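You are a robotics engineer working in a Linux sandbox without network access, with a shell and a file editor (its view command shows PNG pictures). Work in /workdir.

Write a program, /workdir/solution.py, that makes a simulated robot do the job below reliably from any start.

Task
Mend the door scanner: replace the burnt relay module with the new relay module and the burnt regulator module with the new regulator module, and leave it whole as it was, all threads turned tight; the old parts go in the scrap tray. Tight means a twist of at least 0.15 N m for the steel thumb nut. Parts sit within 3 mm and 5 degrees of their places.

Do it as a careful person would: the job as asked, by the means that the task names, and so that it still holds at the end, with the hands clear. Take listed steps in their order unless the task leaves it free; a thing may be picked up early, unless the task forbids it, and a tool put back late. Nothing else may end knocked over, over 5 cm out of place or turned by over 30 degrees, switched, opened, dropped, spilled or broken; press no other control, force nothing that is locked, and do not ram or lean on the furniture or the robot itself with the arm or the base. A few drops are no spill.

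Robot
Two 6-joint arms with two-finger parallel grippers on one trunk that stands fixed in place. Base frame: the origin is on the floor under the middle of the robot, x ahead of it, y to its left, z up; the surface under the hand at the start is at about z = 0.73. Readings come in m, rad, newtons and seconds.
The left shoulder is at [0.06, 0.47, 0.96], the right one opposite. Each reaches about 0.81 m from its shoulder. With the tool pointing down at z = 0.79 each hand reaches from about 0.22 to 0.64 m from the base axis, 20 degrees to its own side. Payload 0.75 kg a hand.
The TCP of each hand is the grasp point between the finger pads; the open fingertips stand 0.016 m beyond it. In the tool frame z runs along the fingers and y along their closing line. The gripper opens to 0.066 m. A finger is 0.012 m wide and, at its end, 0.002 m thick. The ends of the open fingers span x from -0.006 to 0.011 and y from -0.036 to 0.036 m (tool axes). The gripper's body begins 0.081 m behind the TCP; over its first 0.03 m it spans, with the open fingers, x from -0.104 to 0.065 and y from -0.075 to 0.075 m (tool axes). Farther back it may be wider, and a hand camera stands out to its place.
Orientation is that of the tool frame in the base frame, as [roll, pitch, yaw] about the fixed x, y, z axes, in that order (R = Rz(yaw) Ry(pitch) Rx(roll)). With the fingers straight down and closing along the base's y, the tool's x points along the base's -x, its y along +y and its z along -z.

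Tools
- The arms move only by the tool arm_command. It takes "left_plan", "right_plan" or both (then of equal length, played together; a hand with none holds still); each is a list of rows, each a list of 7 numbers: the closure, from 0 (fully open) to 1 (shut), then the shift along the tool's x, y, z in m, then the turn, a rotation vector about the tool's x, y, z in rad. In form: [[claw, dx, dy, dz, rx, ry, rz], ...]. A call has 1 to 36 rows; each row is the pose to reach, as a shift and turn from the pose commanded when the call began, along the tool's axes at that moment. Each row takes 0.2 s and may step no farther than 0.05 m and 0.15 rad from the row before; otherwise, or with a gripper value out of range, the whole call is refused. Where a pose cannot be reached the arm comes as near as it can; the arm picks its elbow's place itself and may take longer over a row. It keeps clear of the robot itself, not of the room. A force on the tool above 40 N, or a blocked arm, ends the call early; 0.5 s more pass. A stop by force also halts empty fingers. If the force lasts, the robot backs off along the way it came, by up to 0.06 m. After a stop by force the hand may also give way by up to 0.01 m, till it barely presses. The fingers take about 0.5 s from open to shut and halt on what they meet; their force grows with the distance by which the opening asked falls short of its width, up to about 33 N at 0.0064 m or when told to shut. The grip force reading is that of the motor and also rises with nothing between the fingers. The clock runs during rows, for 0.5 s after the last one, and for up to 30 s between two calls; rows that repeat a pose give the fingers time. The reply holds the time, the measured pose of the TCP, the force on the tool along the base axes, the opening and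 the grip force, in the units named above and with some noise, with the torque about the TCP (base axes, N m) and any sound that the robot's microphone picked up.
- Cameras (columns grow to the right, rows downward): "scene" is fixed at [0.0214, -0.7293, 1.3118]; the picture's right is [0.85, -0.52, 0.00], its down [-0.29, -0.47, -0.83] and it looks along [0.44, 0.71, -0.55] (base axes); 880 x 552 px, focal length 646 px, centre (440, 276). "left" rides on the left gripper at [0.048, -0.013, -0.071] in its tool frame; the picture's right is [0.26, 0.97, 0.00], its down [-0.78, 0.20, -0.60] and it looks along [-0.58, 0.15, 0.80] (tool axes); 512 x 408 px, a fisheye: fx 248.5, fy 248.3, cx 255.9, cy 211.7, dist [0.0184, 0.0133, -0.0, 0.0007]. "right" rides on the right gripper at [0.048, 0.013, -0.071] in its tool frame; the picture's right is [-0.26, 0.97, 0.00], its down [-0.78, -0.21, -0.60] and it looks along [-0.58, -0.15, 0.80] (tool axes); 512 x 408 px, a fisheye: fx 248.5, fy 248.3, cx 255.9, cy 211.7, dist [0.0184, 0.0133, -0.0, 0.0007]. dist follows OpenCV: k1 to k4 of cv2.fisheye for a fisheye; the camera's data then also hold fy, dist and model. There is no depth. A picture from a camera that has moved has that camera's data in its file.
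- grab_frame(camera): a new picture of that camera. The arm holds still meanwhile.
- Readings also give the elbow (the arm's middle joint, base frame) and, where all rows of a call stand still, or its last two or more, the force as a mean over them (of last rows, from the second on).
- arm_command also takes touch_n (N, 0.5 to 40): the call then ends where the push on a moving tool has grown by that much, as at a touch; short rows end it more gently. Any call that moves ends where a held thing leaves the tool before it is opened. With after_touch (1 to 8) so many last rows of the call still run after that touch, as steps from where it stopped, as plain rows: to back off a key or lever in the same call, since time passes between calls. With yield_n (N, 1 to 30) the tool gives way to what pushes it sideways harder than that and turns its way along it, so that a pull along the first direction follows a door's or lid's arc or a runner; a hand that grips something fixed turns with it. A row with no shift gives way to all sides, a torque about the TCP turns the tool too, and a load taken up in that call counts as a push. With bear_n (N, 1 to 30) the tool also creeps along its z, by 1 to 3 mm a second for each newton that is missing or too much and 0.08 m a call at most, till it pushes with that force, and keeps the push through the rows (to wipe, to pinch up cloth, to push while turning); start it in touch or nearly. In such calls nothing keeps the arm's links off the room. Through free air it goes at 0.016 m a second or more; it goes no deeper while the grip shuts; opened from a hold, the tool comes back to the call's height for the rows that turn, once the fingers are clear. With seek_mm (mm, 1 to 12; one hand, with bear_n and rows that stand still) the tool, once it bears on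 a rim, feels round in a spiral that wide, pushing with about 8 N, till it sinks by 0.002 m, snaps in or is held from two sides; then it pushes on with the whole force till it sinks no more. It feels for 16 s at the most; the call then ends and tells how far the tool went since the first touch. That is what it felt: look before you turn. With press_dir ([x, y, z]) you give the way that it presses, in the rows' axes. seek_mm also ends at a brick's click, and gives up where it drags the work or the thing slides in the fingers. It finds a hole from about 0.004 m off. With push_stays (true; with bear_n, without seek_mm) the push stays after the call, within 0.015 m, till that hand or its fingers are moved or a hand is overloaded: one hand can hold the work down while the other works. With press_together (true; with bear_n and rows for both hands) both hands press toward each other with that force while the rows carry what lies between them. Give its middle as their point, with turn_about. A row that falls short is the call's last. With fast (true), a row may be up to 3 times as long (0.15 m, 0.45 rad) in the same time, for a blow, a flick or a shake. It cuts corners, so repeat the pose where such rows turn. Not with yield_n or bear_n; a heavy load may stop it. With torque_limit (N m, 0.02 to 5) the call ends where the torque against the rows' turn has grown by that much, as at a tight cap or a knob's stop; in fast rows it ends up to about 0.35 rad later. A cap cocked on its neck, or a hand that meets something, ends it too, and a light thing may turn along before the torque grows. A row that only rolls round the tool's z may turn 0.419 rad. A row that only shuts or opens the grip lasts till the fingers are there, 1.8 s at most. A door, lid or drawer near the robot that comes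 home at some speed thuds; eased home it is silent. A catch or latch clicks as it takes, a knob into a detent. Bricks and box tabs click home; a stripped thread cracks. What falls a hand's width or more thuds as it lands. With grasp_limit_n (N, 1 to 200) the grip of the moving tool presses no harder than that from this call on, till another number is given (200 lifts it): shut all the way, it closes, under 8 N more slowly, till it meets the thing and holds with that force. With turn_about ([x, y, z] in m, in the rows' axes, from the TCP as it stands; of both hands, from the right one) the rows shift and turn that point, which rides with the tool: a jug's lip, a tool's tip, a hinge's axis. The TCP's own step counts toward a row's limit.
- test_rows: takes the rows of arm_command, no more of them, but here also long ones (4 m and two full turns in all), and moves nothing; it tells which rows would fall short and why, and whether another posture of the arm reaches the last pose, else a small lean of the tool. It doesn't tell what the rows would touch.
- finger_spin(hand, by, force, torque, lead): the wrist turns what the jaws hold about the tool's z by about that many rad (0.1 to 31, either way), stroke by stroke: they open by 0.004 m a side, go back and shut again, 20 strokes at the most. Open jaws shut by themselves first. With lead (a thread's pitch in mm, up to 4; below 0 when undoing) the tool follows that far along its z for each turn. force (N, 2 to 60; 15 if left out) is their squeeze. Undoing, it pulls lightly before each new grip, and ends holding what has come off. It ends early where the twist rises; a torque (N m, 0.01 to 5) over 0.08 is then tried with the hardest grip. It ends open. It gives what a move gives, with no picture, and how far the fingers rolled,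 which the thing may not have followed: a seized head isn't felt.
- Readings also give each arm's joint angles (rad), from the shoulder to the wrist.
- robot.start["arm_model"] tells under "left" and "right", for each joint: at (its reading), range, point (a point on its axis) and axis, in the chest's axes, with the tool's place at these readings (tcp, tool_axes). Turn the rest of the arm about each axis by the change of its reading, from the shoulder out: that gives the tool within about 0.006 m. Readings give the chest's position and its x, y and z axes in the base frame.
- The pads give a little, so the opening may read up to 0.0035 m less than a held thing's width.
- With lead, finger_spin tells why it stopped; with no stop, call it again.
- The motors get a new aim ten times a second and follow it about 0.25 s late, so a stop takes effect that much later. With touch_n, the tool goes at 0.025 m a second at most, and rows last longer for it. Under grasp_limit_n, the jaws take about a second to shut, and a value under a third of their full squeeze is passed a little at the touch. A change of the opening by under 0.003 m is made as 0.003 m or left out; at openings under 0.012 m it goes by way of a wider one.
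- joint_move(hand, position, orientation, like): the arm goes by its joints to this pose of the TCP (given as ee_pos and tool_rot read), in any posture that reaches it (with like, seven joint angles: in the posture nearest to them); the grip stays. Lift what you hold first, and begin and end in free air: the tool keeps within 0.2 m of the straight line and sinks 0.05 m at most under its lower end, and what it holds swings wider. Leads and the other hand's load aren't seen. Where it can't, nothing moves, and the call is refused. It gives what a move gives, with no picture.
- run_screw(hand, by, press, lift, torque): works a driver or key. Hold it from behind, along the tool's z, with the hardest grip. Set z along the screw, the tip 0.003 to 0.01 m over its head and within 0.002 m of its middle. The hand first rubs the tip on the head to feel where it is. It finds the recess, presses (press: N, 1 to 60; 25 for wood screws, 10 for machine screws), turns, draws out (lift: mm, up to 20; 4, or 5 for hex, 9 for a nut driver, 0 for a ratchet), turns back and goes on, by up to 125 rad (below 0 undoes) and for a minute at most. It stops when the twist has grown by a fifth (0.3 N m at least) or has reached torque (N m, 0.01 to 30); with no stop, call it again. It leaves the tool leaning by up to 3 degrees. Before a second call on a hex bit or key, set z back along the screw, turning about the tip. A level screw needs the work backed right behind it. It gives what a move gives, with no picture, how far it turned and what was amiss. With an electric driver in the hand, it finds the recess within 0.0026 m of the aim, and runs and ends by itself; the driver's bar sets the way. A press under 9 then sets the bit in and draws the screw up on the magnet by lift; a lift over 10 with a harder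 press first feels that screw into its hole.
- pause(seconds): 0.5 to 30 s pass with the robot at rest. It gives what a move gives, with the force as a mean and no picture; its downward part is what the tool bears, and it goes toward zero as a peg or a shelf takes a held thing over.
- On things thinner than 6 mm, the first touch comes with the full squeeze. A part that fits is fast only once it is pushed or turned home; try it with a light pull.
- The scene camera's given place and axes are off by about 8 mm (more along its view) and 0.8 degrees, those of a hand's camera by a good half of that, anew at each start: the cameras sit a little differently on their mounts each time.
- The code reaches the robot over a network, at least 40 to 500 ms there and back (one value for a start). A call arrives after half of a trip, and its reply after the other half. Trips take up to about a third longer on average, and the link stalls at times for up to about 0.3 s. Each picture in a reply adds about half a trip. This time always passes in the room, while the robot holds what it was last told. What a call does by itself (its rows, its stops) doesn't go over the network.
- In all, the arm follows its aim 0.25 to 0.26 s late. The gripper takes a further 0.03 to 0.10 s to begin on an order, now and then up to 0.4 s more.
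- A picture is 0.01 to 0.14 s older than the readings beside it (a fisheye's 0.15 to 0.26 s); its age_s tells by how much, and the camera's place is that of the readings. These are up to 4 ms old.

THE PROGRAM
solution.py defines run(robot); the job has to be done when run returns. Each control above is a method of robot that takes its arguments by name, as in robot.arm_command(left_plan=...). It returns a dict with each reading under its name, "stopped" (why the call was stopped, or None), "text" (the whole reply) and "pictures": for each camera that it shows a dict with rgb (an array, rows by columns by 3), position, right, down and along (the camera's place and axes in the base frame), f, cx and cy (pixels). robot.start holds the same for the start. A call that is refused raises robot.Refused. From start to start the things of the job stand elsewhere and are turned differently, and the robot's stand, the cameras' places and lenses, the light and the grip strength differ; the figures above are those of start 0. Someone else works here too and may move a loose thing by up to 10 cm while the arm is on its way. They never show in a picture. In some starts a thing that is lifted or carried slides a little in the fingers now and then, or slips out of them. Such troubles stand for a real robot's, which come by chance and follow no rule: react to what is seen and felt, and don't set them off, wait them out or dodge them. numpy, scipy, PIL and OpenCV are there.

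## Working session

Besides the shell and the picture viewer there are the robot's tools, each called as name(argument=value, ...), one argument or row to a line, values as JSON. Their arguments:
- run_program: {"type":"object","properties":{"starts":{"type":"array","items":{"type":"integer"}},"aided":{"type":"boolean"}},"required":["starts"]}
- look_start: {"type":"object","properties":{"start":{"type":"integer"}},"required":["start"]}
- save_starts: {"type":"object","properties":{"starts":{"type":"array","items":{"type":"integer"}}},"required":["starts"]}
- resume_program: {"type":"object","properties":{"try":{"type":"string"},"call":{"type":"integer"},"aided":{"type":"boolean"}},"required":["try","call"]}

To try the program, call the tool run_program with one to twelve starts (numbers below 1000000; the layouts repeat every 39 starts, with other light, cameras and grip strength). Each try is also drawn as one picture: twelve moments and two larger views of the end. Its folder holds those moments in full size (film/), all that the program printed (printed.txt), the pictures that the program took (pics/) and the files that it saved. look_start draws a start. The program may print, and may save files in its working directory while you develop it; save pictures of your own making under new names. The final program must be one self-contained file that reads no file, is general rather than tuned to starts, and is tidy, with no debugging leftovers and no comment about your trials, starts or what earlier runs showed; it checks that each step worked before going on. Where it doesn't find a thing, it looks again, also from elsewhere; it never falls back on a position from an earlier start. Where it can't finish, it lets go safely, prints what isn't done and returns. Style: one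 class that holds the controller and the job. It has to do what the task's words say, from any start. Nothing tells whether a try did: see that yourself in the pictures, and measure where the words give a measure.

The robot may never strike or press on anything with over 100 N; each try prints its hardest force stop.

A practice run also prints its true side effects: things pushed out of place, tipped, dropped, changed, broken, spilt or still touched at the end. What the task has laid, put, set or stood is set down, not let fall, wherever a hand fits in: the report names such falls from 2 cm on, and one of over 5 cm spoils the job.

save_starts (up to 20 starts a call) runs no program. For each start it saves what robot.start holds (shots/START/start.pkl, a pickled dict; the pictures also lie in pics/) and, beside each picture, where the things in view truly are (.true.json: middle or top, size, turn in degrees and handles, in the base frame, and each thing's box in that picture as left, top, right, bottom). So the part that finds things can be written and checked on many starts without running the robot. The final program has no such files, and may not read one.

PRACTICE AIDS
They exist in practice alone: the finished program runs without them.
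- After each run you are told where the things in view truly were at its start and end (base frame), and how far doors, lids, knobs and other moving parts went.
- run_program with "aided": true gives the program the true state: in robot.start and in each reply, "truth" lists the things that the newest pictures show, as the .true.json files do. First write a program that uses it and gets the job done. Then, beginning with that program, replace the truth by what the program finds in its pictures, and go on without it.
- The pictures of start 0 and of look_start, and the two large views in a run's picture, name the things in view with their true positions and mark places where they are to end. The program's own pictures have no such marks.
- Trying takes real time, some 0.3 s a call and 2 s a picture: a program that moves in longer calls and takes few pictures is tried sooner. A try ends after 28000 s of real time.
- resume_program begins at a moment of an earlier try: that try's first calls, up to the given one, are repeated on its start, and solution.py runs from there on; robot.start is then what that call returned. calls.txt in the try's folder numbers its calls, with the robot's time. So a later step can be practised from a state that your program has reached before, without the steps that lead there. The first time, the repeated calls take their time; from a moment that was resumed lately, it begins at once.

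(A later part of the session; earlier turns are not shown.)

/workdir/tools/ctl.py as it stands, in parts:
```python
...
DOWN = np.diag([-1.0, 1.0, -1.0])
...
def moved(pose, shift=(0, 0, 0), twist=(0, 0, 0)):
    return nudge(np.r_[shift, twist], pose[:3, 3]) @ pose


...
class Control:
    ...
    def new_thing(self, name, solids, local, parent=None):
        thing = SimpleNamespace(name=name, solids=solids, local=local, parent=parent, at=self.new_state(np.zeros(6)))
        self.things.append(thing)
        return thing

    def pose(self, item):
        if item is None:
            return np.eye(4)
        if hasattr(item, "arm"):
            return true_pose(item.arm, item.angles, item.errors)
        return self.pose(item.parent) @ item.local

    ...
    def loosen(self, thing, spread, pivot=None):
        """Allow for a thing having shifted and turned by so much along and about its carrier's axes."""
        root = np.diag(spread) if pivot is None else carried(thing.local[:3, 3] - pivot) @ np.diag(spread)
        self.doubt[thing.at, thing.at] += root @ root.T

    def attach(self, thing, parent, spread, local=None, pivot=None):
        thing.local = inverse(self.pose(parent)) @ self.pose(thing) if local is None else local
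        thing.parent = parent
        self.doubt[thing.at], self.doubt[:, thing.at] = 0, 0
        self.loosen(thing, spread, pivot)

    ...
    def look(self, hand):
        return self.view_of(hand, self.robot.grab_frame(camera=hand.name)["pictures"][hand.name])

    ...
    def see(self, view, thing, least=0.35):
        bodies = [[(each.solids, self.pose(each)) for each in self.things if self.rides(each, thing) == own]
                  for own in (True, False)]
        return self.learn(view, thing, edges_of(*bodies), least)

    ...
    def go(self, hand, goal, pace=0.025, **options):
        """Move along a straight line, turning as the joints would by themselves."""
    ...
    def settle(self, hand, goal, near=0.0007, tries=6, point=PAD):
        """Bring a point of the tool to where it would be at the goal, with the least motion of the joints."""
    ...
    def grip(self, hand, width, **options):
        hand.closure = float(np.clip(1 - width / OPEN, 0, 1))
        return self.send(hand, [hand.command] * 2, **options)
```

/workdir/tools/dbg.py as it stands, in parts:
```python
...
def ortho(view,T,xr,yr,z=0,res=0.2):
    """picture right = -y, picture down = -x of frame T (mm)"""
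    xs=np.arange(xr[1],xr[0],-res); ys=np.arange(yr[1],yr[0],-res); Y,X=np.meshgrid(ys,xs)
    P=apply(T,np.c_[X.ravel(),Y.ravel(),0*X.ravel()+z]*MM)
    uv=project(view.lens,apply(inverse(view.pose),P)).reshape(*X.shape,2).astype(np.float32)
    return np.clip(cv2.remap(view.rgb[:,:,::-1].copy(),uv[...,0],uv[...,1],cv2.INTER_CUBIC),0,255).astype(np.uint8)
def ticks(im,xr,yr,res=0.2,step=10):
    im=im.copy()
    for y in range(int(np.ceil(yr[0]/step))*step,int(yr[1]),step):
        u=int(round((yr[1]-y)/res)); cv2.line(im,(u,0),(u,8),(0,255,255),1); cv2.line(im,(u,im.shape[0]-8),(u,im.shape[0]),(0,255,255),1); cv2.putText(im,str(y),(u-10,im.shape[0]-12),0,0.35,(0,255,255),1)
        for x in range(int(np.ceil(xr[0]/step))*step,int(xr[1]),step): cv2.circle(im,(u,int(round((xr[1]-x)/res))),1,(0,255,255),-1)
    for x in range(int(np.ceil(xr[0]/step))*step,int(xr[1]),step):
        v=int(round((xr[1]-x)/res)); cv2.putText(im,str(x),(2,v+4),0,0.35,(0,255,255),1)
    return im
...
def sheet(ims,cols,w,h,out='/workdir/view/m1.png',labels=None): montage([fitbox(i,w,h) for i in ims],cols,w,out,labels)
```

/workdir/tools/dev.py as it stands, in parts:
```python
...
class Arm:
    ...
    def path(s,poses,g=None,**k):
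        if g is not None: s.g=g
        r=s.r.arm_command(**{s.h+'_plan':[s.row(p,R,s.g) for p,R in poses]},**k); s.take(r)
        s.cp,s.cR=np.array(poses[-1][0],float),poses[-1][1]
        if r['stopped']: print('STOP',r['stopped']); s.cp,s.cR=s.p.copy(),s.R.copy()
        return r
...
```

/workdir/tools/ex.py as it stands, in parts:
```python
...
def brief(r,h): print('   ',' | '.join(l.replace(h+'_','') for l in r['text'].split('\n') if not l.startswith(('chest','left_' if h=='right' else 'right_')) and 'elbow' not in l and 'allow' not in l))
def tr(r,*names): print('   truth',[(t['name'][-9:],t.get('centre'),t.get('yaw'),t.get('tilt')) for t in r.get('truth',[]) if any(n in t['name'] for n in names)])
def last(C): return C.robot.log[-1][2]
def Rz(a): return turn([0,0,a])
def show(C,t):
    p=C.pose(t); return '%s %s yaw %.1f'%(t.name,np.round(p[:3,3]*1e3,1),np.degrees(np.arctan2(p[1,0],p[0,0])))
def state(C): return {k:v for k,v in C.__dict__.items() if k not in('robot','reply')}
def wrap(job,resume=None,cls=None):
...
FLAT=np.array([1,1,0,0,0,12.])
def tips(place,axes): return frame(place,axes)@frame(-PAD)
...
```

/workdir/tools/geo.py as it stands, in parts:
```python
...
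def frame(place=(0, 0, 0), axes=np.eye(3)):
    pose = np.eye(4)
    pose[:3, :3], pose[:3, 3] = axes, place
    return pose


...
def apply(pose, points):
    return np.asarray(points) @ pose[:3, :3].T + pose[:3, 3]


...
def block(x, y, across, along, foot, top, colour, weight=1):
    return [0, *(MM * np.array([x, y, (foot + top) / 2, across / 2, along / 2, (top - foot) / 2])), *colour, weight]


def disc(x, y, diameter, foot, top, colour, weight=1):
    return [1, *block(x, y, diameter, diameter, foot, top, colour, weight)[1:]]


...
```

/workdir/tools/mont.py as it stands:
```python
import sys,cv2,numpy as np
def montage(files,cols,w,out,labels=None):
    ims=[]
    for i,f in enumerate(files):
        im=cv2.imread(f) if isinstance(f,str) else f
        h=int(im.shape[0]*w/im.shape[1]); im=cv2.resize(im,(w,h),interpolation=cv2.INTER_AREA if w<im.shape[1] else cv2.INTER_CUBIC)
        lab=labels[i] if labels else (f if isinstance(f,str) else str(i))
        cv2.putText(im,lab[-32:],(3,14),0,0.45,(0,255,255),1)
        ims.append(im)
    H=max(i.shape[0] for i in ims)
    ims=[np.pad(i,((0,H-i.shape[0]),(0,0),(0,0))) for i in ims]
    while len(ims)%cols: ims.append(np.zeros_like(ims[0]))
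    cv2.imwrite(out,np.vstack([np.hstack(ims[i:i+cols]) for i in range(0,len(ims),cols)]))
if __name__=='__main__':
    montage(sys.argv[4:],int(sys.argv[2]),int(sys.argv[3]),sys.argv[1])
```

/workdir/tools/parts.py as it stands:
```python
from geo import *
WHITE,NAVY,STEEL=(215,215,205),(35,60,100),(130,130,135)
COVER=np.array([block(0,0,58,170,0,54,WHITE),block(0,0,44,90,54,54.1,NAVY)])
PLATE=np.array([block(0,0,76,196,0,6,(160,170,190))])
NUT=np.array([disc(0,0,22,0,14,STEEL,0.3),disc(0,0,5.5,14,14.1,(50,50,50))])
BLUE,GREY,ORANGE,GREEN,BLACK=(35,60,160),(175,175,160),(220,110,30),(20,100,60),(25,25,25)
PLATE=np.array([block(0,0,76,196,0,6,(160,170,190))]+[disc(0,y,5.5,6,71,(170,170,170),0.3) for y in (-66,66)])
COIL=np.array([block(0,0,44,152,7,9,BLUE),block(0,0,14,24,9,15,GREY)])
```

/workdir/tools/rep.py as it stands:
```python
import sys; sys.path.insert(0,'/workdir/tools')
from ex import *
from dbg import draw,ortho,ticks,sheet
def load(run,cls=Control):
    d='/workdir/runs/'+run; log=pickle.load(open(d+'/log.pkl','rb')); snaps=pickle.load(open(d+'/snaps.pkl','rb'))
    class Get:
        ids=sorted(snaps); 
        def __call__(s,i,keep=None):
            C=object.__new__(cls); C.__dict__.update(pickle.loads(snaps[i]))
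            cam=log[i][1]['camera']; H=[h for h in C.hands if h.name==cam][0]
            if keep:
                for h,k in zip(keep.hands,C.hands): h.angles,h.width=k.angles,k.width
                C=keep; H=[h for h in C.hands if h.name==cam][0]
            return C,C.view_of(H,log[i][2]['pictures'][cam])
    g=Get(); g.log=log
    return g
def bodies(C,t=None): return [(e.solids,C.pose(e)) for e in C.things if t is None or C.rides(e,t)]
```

```bash
cd /workdir && d=$(ls -d runs/* | tail -1); tail -6 $d/printed.txt | cut -c1-520;  python3 tools/mont.py view/m1.png 3 620 $(ls $d/pics/*right.png | tail -6)
```

```text
[{'name': 'module clamp', 'centre': [0.411, -0.115, 0.766], 'size': [0.148, 0.018, 0.039], 'yaw': -87.0, 'tilt': 0, 'foot_top_z': [0.747, 0.786]}, {'name': 'burnt relay module', 'centre': [0.409, -0.087, 0.763], 'size': [0.048, 0.026, 0.024], 'yaw': -87.0, 'tilt': 0, 'foot_top_z': [0.751, 0.775]}, {'name': 'burnt regulator module', 'centre': [0.412, -0.144, 0.763], 'size': [0.042, 0.024, 0.024], 'yaw': -87.0, 'tilt': 0, 'foot_top_z': [0.751, 0.775]}]
[{'name': 'module clamp', 'centre': [0.411, -0.115, 0.766], 'size': [0.148, 0.018, 0.039], 'yaw': -87.0, 'tilt': 0, 'foot_top_z': [0.747, 0.786]}, {'name': 'burnt relay module', 'centre': [0.409, -0.087, 0.763], 'size': [0.048, 0.026, 0.024], 'yaw': -87.0, 'tilt': 0, 'foot_top_z': [0.751, 0.775]}, {'name': 'burnt regulator module', 'centre': [0.412, -0.144, 0.763], 'size': [0.042, 0.024, 0.024], 'yaw': -87.0, 'tilt': 0, 'foot_top_z': [0.751, 0.775]}]
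[{'name': 'module clamp', 'centre': [0.411, -0.115, 0.766], 'size': [0.148, 0.018, 0.039], 'yaw': -87.0, 'tilt': 0, 'foot_top_z': [0.747, 0.786]}, {'name': 'burnt relay module', 'centre': [0.409, -0.087, 0.763], 'size': [0.048, 0.026, 0.024], 'yaw': -87.0, 'tilt': 0, 'foot_top_z': [0.751, 0.775]}, {'name': 'burnt regulator module', 'centre': [0.412, -0.144, 0.763], 'size': [0.042, 0.024, 0.024], 'yaw': -87.0, 'tilt': 0, 'foot_top_z': [0.751, 0.775]}]
[{'name': 'module clamp', 'centre': [0.411, -0.115, 0.766], 'size': [0.148, 0.018, 0.039], 'yaw': -87.0, 'tilt': 0, 'foot_top_z': [0.747, 0.786]}, {'name': 'burnt relay module', 'centre': [0.409, -0.087, 0.763], 'size': [0.048, 0.026, 0.024], 'yaw': -87.0, 'tilt': 0, 'foot_top_z': [0.751, 0.775]}, {'name': 'burnt regulator module', 'centre': [0.412, -0.144, 0.763], 'size': [0.042, 0.024, 0.024], 'yaw': -87.0, 'tilt': 0, 'foot_top_z': [0.751, 0.775]}]
[{'name': 'module clamp', 'centre': [0.411, -0.115, 0.766], 'size': [0.148, 0.018, 0.039], 'yaw': -87.0, 'tilt': 0, 'foot_top_z': [0.747, 0.786]}, {'name': 'burnt relay module', 'centre': [0.409, -0.087, 0.763], 'size': [0.048, 0.026, 0.024], 'yaw': -87.0, 'tilt': 0, 'foot_top_z': [0.751, 0.775]}, {'name': 'burnt regulator module', 'centre': [0.412, -0.144, 0.763], 'size': [0.042, 0.024, 0.024], 'yaw': -87.0, 'tilt': 0, 'foot_top_z': [0.751, 0.775]}]
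calls 36
```

View /workdir/view/m1.png

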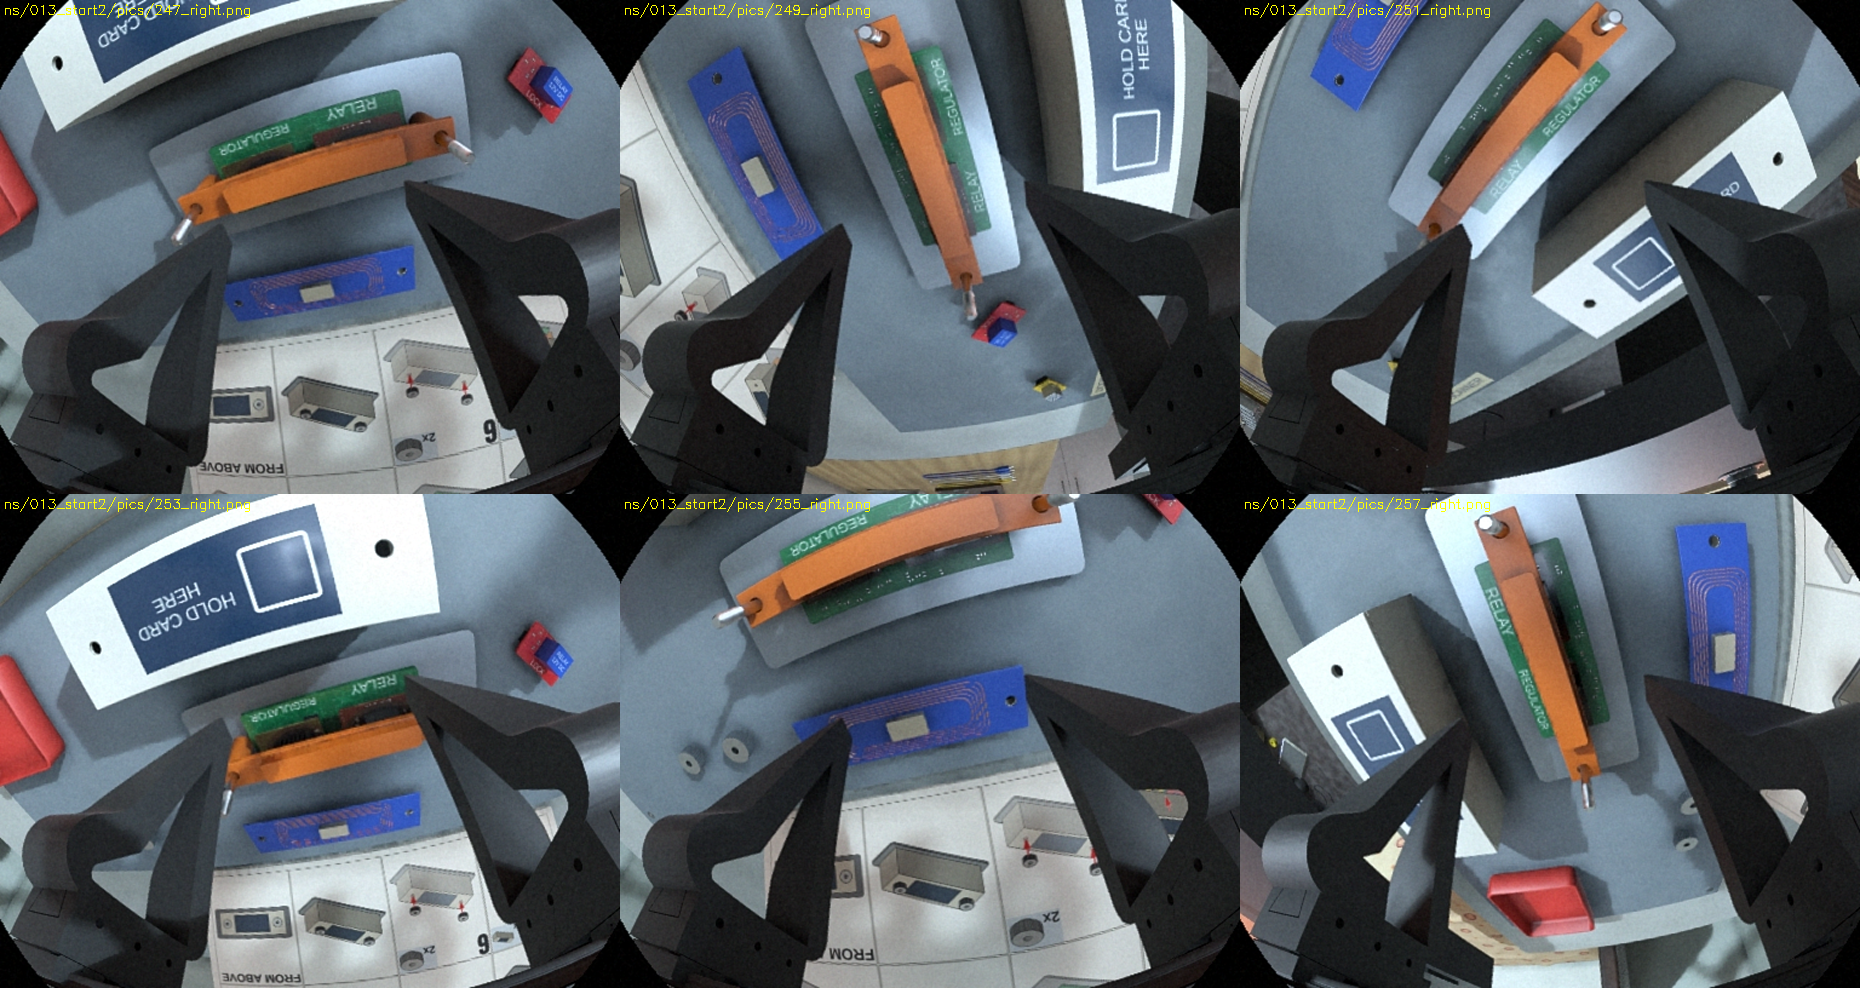

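```bash
cd /workdir && python3 - <<'E'
import sys; sys.path.insert(0,'/workdir/tools')
from rep import *
g=load('013_start2'); print(g.ids)
ims=[]
for i in (g.ids[-6],g.ids[-5],g.ids[-2]):
    C,v=g(i); P=C.things[0]; T=C.pose(P)
    for z in (39,45):
        ims.append(ticks(ortho(v,T,(-32,32),(-102,102),z,0.22),(-32,32),(-102,102),0.22))
C,v=g(g.ids[-3]); ims.append(cv2.resize(v.rgb[130:270,140:380,::-1].astype(np.uint8),None,fx=3,fy=3,interpolation=cv2.INTER_CUBIC))
C,v=g(g.ids[-6]); ims.append(cv2.resize(v.rgb[70:210,130:410,::-1].astype(np.uint8),None,fx=3,fy=3,interpolation=cv2.INTER_CUBIC))
sheet(ims,2,928,292)
E
```

```text
[2, 5, 12, 14, 16, 24, 26, 28, 30, 32, 34, 36]
```

View /workdir/view/m1.png

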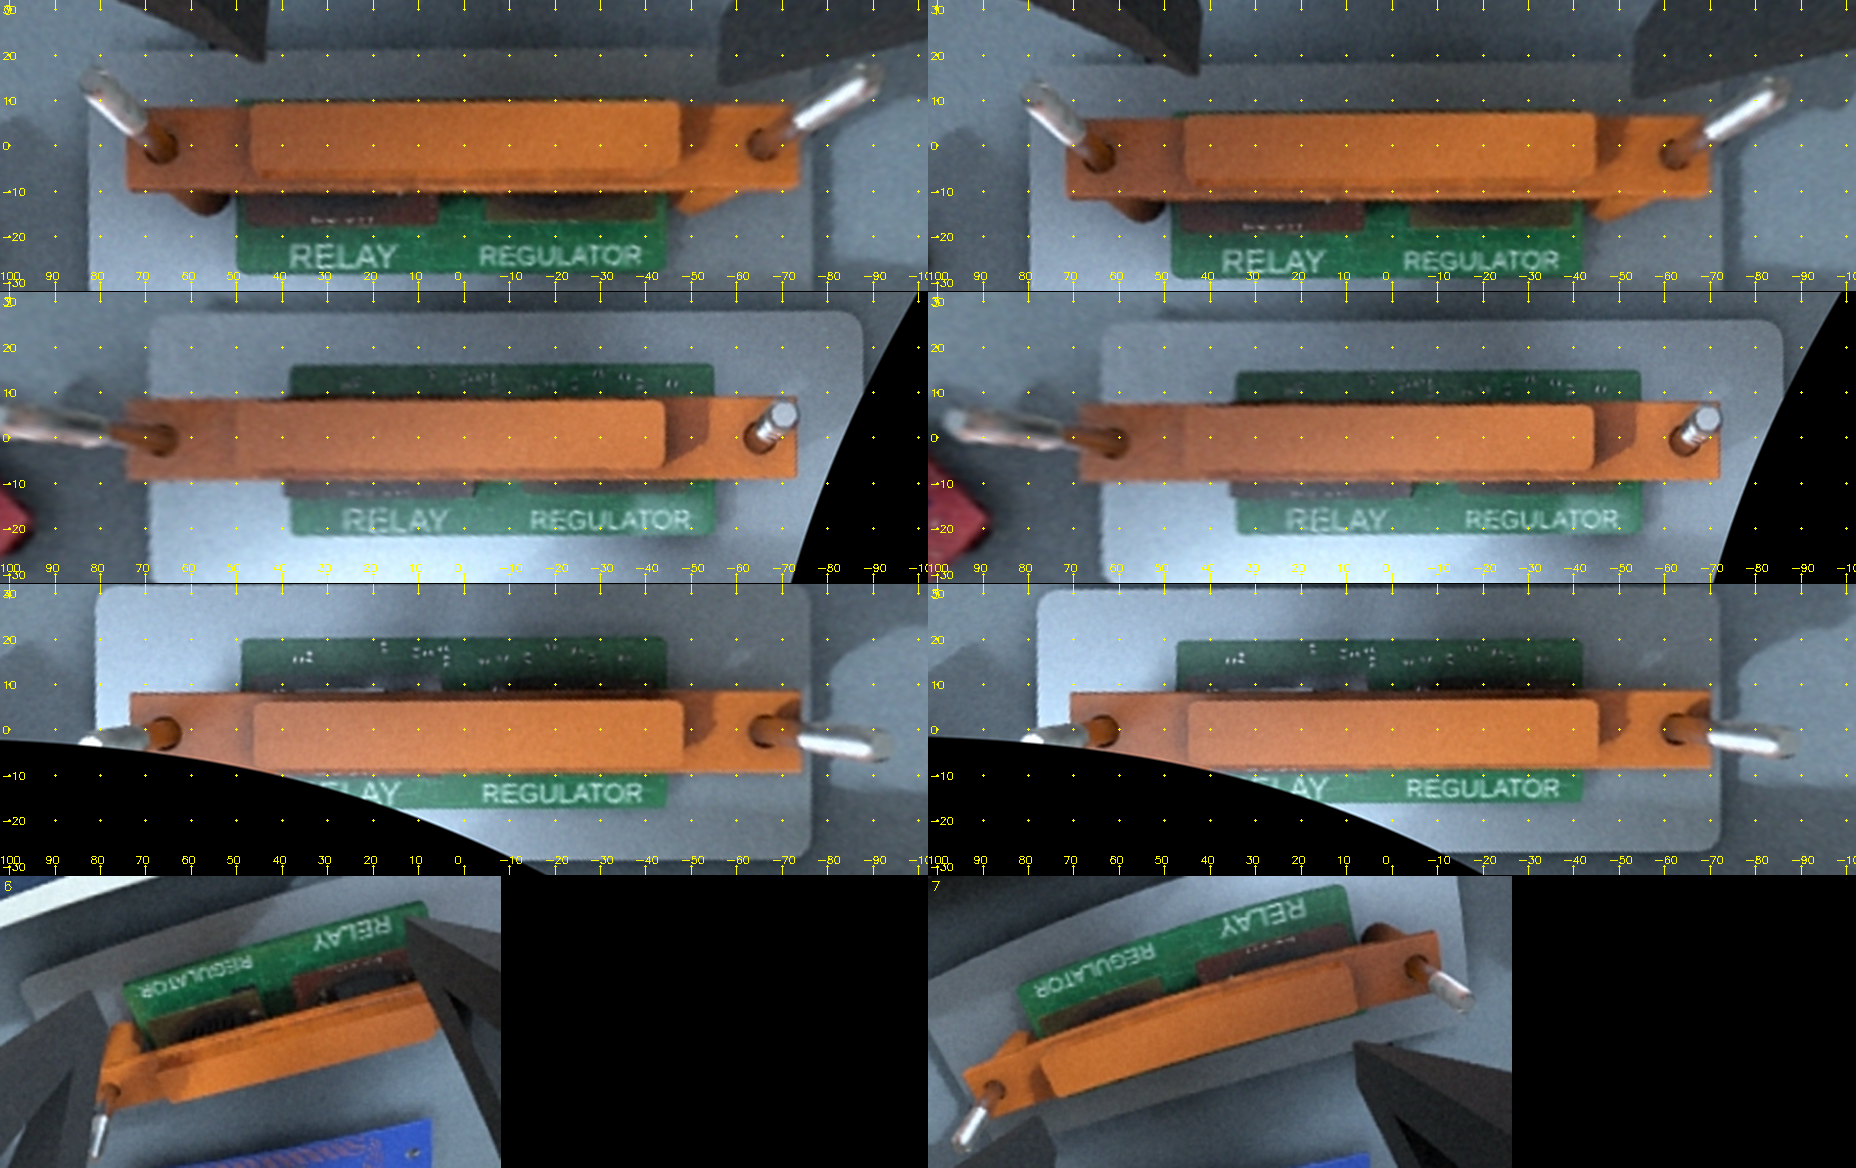

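```bash
cd /workdir && cat >> tools/parts.py <<'E'
CLAMP=np.array([block(0,0,18,148,29,33,ORANGE),block(0,0,15,90,33,39,ORANGE,0.5)]+[disc(0,y,12,0,29,ORANGE,0.5) for y in (-66,66)])
MAIN=np.array([block(0,0,50,116,6,10,GREEN)])
E
cat > solution.py <<'E'
import sys; sys.path.insert(0,'/workdir/tools')
from ex import *
def job(C,robot):
    L,H=C.hands; P,K,*N=C.things
    B=C.new_thing('clamp',CLAMP,frame([0,0,.006]),P); C.loosen(B,0.0005*FLAT)
    H.closure=0.45
    G=lambda z: C.pose(P)@tips([0,0,z],Rz(np.pi/2)@DOWN)
    C.go(H,G(.10)); v=C.look(H); print('place',C.see(v,P),C.see(v,B),show(C,P),show(C,B))
    C.settle(H,G(.055)); print('place',C.see(C.look(H),P),show(C,P))
    C.settle(H,G(.034)); brief(C.grip(H,0,grasp_limit_n=20),'right')
    for z in (.05,.07,.09,.115):
        brief(C.go(H,G(z),pace=0.008),'right'); C.look(H); tr(last(C),'plate','clamp')
    D=lambda z: frame([0.43,-0.32,0.741-.006])@tips([0,0,z],Rz(np.pi/2)@DOWN)
    C.go(H,D(.15)); C.go(H,D(.045)); C.settle(H,D(.034),tries=2); C.grip(H,0.04); C.go(H,D(.15)); C.look(H); tr(last(C),'clamp')
    C.attach(B,None,0.002*FLAT,frame([0.43,-0.32,0.741])); H.closure=0
    for yaw,d in ((0,[0,0,.078]),(np.pi/2,[0,0.0,.05]),(2.6,[-.03,0,.078]),(0,[-.05,0,.08]),(-np.pi/2,[0,0.0,.05]),(0,[0,.145,.04]),(1.0,[0,.145,.03]),(-1.5,[-.01,.145,.03])):
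        C.go(H,moved(C.pose(H),[0,0,0.83-C.pose(H)[2,3]+.015])); g=tips(apply(C.pose(P),d),Rz(yaw)@DOWN); C.go(H,moved(g,[0,0,0.845-g[2,3]])); C.go(H,g); C.look(H)
    C.go(H,moved(C.pose(H),[0,0,.08]))
run=wrap(job,'/workdir/runs/013_start2/state.pkl')
E
tail -2 runs/013_start2/calls.txt
```

```text
216 331.3 s arm_command
217 331.4 s grab_frame
```

resume_program(
  try="013_start2",
  call=216,
  aided=true,
)

```text
start 2: the program crashed; ended at 388 s after 46 calls; force stops 0; side effects: none; picture: runs/014_start2/film.png
truly, at the start (base frame, m): scanner cover middle [0.418, -0.115, 0.774], turned -90.0 degrees; new relay module middle [0.392, 0.037, 0.753], turned 49.0 degrees; new regulator module middle [0.341, 0.181, 0.753], turned 126.0 degrees; steel thumb nut middle [0.418, -0.049, 0.808], turned -90.0 degrees; steel thumb nut middle [0.418, -0.181, 0.808], turned -90.0 degrees; door scrap top [0.329, -0.415, 0.745], turned -90.0 degrees; scanner back plate middle [0.418, -0.115, 0.776], turned -90.0 degrees; scrap tray middle [0.329, -0.415, 0.755], turned -90.0 degrees; grey project board middle [0.406, -0.115, 0.735], turned -90.0 degrees; leaflet middle [0.682, -0.102, 0.863], turned -91.0 degrees
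truly, at the end (base frame, m): module clamp middle [0.426, -0.316, 0.76], turned -91.0 degrees; coil board middle [0.514, -0.138, 0.748], turned -90.0 degrees; scanner cover middle [0.314, -0.145, 0.768], turned -90.0 degrees; new relay module middle [0.392, 0.037, 0.753], turned 49.0 degrees; new regulator module middle [0.341, 0.181, 0.753], turned 126.0 degrees; steel thumb nut middle [0.495, -0.328, 0.748], turned 161.0 degrees; steel thumb nut middle [0.497, -0.269, 0.748], turned 161.0 degrees; burnt relay module middle [0.409, -0.087, 0.763], turned -87.0 degrees; burnt regulator module middle [0.412, -0.144, 0.763], turned -87.0 degrees; door scrap top [0.329, -0.415, 0.745], turned -90.0 degrees; scanner back plate middle [0.411, -0.115, 0.776], turned -87.0 degrees; grey project board middle [0.406, -0.115, 0.735], turned -90.0 degrees; leaflet middle [0.682, -0.102, 0.863], turned -91.0 degrees; scrap tray middle [0.329, -0.415, 0.755], turned -90.0 degrees
-0.869]
   truth [('ule clamp', [0.411, -0.115, 0.802], -87.0, 0), ('ack plate', [0.411, -0.115, 0.776], -87.0, 0)]
    time_s: 348.8 | ee_pos: [0.4113, -0.1106, 0.8457] | tool_rot: [-3.124, -0.007, -1.462] | wrist_force: [0.5, -0.1, -3.9] | wrist_torque: [0.05, -0.1, 0.05] | width: 0.0173 | grip_force: 18.7 | joint angles: [0.805, 0.635, 0.0, 1.349, -0.017, 1.148, -0.869]
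   truth [('ule clamp', [0.411, -0.114, 0.822], -87.0, 0), ('ack plate', [0.411, -0.115, 0.776], -87.0, 0)]
    time_s: 350.7 | ee_pos: [0.4113, -0.1103, 0.873] | tool_rot: [-3.119, -0.002, -1.471] | wrist_force: [1.4, 1.0, -4.0] | wrist_torque: [0.12, -0.06, -0.01] | width: 0.0173 | grip_force: 19.1 | joint angles: [0.805, 0.595, 0.0, 1.325, -0.017, 1.206, -0.86]
   truth [('ule clamp', [0.411, -0.114, 0.85], -88.0, 1), ('ack plate', [0.411, -0.115, 0.776], -87.0, 0)]
   settle 0 [ 0.2 -0.5  0.6 -0.7 -1.2  3. ]
   truth [('ule clamp', [0.426, -0.316, 0.76], -91.0, 0)]
calls 45
Traceback (most recent call last):
  File "/workdir/tools/ex.py", line 19, in run
    try: job(C,robot)
         ~~~^^^^^^^^^
  File "solution.py", line 17, in job
    C.go(H,moved(C.pose(H),[0,0,0.83-C.pose(H)[2,3]+.015])); g=tips(apply(C.pose(P),d),Rz(yaw)@DOWN); C.go(H,moved(g,[0,0,0.845-g[2,3]])); C.go(H,g); C.look(H)
                                                                                                      ~~~~^^^^^^^^^^^^^^^^^^^^^^^^^^^^^^^
  File "/workdir/tools/ctl.py", line 298, in go
    return self.follow(hand, path, **options)
           ~~~~~~~~~~~^^^^^^^^^^^^^^^^^^^^^^^
  File "/workdir/tools/ctl.py", line 262, in follow
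    reply = self.send(hand, commands[first:first + 36], fast=True, **options)
  File "/workdir/tools/ctl.py", line 249, in send
    reply = self.read(self.robot.arm_command(**{f"{hand.name}_plan": rows}, **options))
                      ~~~~~~~~~~~~~~~~~~~~~~^^^^^^^^^^^^^^^^^^^^^^^^^^^^^^^^^^^^^^^^^^
  File "/workdir/tools/dev.py", line 19, in g
    r=f(**k); s.n+=1; s.log.append((name,k,s._strip(r))); return r
Refused: row 7 steps farther than a row can; nothing moved
```

```bash
cd /workdir && d=$(ls -d runs/* | tail -1); python3 tools/mont.py view/m1.png 3 620 $(ls $d/pics/*right.png | tail -9)
```

```text
(no output)
```

View /workdir/view/m1.png

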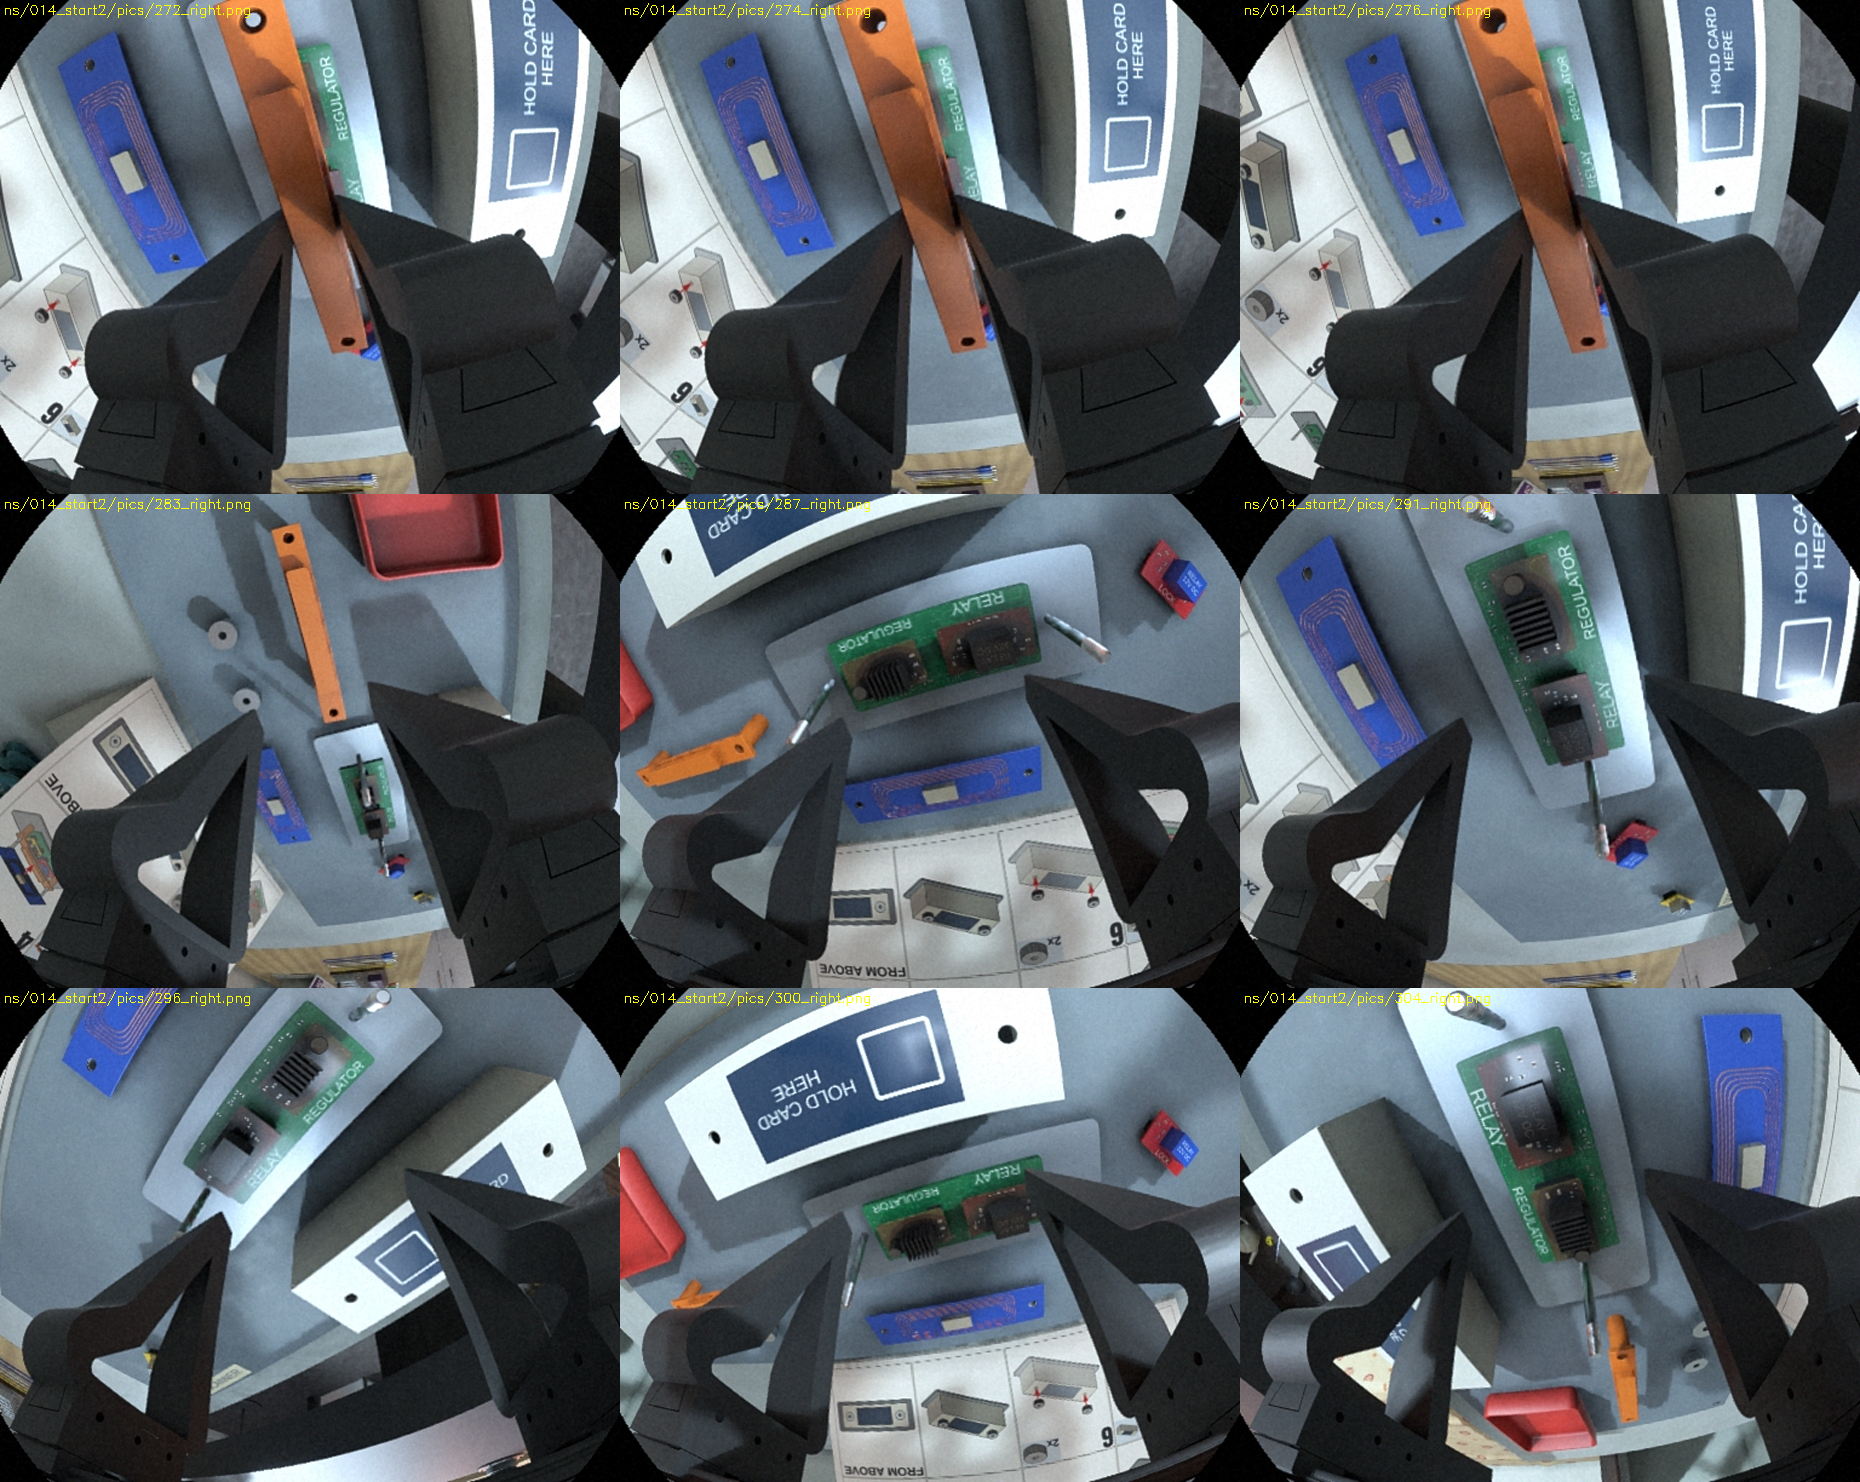

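```bash
cd /workdir && python3 - <<'E'
import sys; sys.path.insert(0,'/workdir/tools')
from rep import *
g=load('014_start2'); print(g.ids)
ims=[]
for i in (g.ids[-5],g.ids[-4],g.ids[-1]):
    C,v=g(i); P=C.things[0]; T=C.pose(P); v.rgb=255*(v.rgb/255)**0.6
    for z in (9,19,34):
        ims.append(ticks(ortho(v,T,(-30,30),(-72,72),z,0.23),(-30,30),(-72,72),0.23))
C,v=g(g.ids[-2]); ims.append(cv2.resize((255*(v.rgb/255)**0.6)[130:240,180:380,::-1].astype(np.uint8),None,fx=3,fy=3,interpolation=cv2.INTER_CUBIC))
sheet(ims,3,627,261)
E
tail -3 runs/014_start2/calls.txt
```

```text
[2, 7, 12, 14, 16, 18, 24, 28, 32, 36, 40, 44]
259 386.6 s arm_command
260 386.7 s grab_frame
261 388.2 s arm_command
```

View /workdir/view/m1.png

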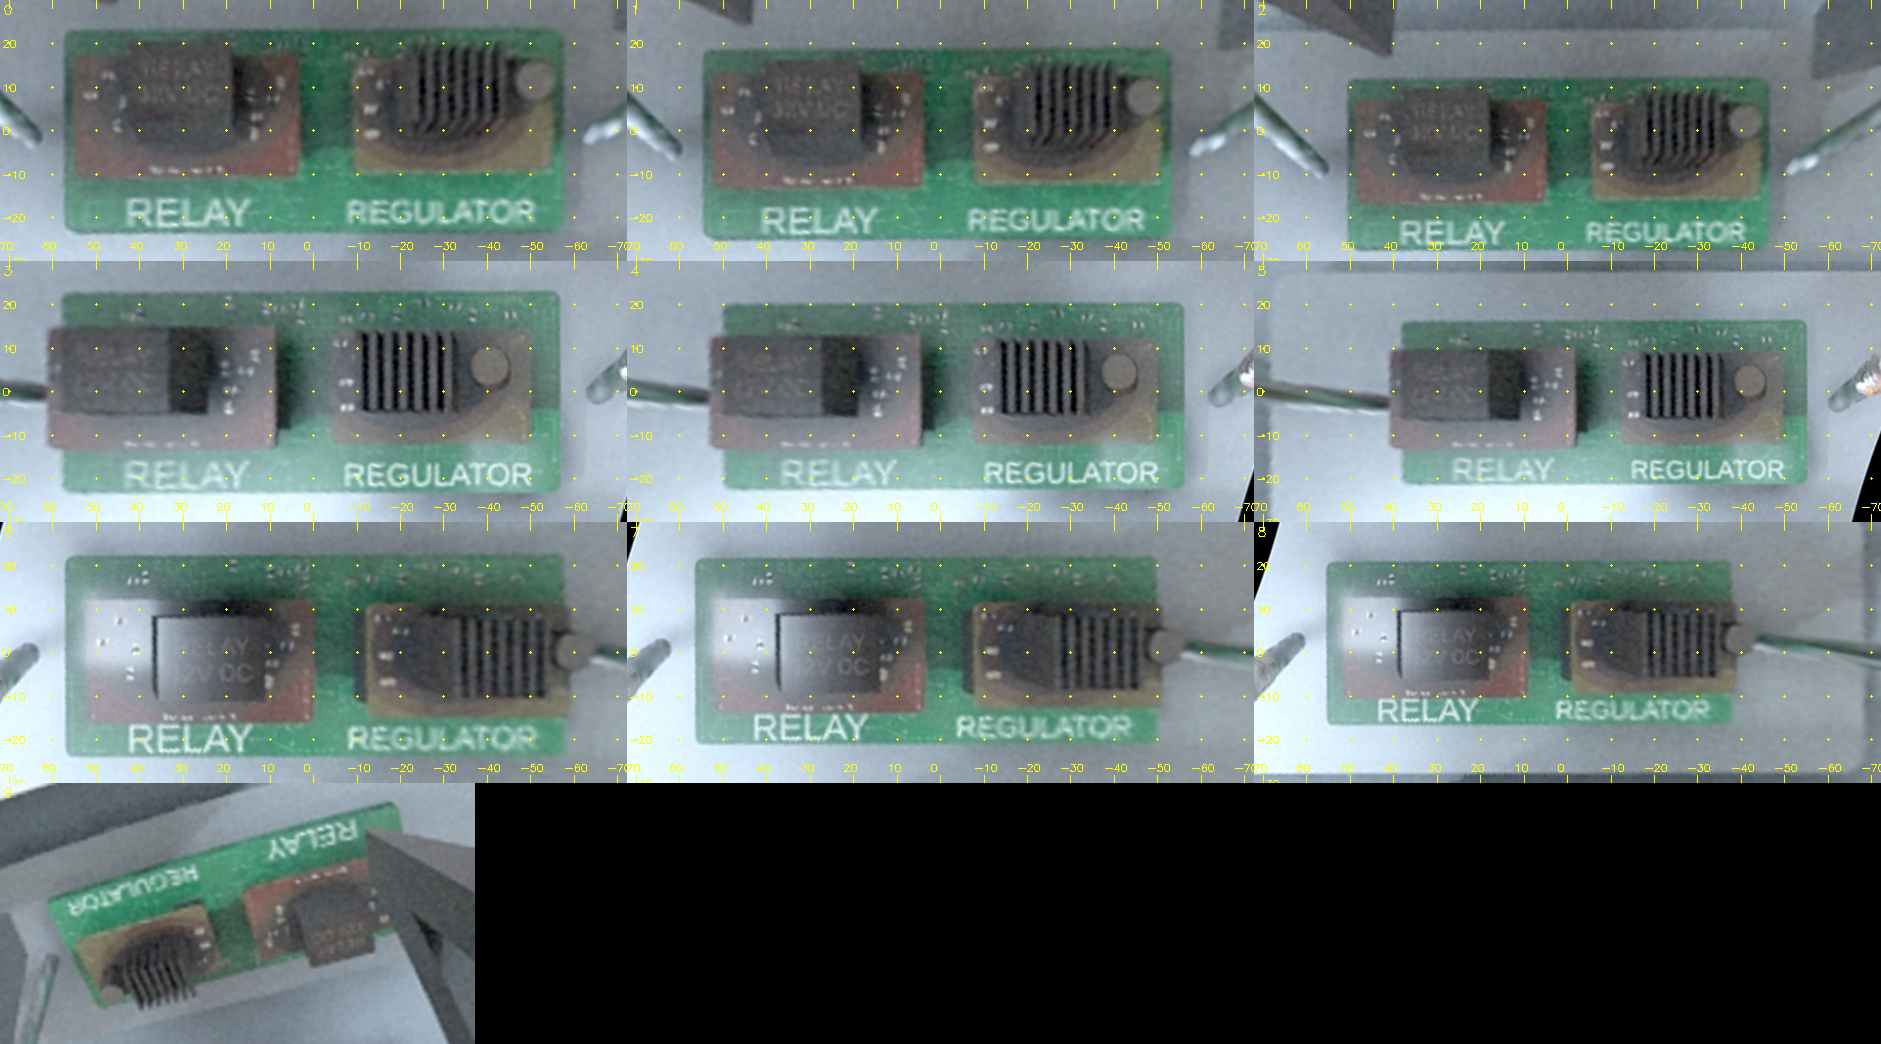

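```bash
cd /workdir && cat >> tools/parts.py <<'E'
MAIN=np.array([block(0,0,46,114,6,9,GREEN)])
PLATE=np.vstack([PLATE,MAIN])
DARK=(45,42,42)
OLDRELAY=np.array([block(0,0,26,48,8,10,(70,45,42),0.3),block(0,0,16,20,10,24,DARK,0.3)])
OLDREG=np.array([block(0,0,24,42,8,10,(70,60,42),0.3),block(0,3,15,18,10,24,DARK,0.3)])
E
cat > solution.py <<'E'
import sys; sys.path.insert(0,'/workdir/tools')
from ex import *
def job(C,robot):
    L,H=C.hands; P,K,*N=C.things; P.solids=PLATE
    O=[C.new_thing('oldrelay',OLDRELAY,frame([0,.028,.010]),P),C.new_thing('oldreg',OLDREG,frame([0,-.029,.010]),P)]
    for o,y,to in ((O[1],-.026,-.44),(O[0],.028,-.39)):
        H.closure=0.45
        G=lambda z: C.pose(P)@tips([0,y,z],Rz(np.pi/2)@DOWN)
        C.go(H,G(.10)); C.loosen(P,0.002*FLAT); v=C.look(H); print('place',C.see(v,P),show(C,P))
        C.settle(H,G(.042)); print('place',C.see(C.look(H),P),show(C,P))
        C.settle(H,G(.024)); brief(C.grip(H,0,grasp_limit_n=200),'right')
        for z in (.028,.034,.044,.06):
            brief(C.go(H,G(z),pace=0.002,free=False),'right'); C.look(H); tr(last(C),'plate','burnt')
        if [t for t in last(C)['truth'] if 'plate' in t['name']][0]['centre'][2]>0.78:
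            C.go(H,G(.024),pace=0.005); C.grip(H,0.04); C.go(H,G(.11)); continue
        D=lambda z: frame([0.329,to,0.745-.010])@tips([0,0,z],Rz(np.pi/2)@DOWN)
        C.go(H,G(.12)); C.go(H,D(.13)); C.go(H,D(.028)); C.grip(H,0.04); C.go(H,D(.13)); C.attach(o,None,0.002*FLAT,frame([0.329,to,0.745]))
    H.closure=0
    for yaw,d in ((0,[0,0,.078]),(np.pi/2,[0,0.0,.05]),(0,[-.05,0,.08]),(-np.pi/2,[0,0.0,.05])):
        C.go(H,moved(C.pose(H),[0,0,0.83-C.pose(H)[2,3]+.015])); g=tips(apply(C.pose(P),d),Rz(yaw)@DOWN); C.go(H,moved(g,[0,0,0.845-g[2,3]])); C.go(H,g); C.look(H)
    C.go(H,moved(C.pose(H),[0,0,.08])); C.go(H,frame([0.35,-0.35,0.95],DOWN))
    for p,a in (([0.392,0.037],49),([0.341,0.181],126)):
        for yaw,dx,z in ((0,0,.79),(-1.57,0,.785),(-1.57,-.05,.79),(1.57,0,.785)):
            yaw=yaw+np.radians(a-90); R=Rz(yaw)
            g=tips(np.r_[p,z]+R@[dx,0,0],R@DOWN); C.go(L,moved(g,[0,0,.08])); C.go(L,g); C.look(L); C.go(L,moved(g,[0,0,.08]))
run=wrap(job,'/workdir/runs/014_start2/state.pkl')
E
```

```text
(no output)
```

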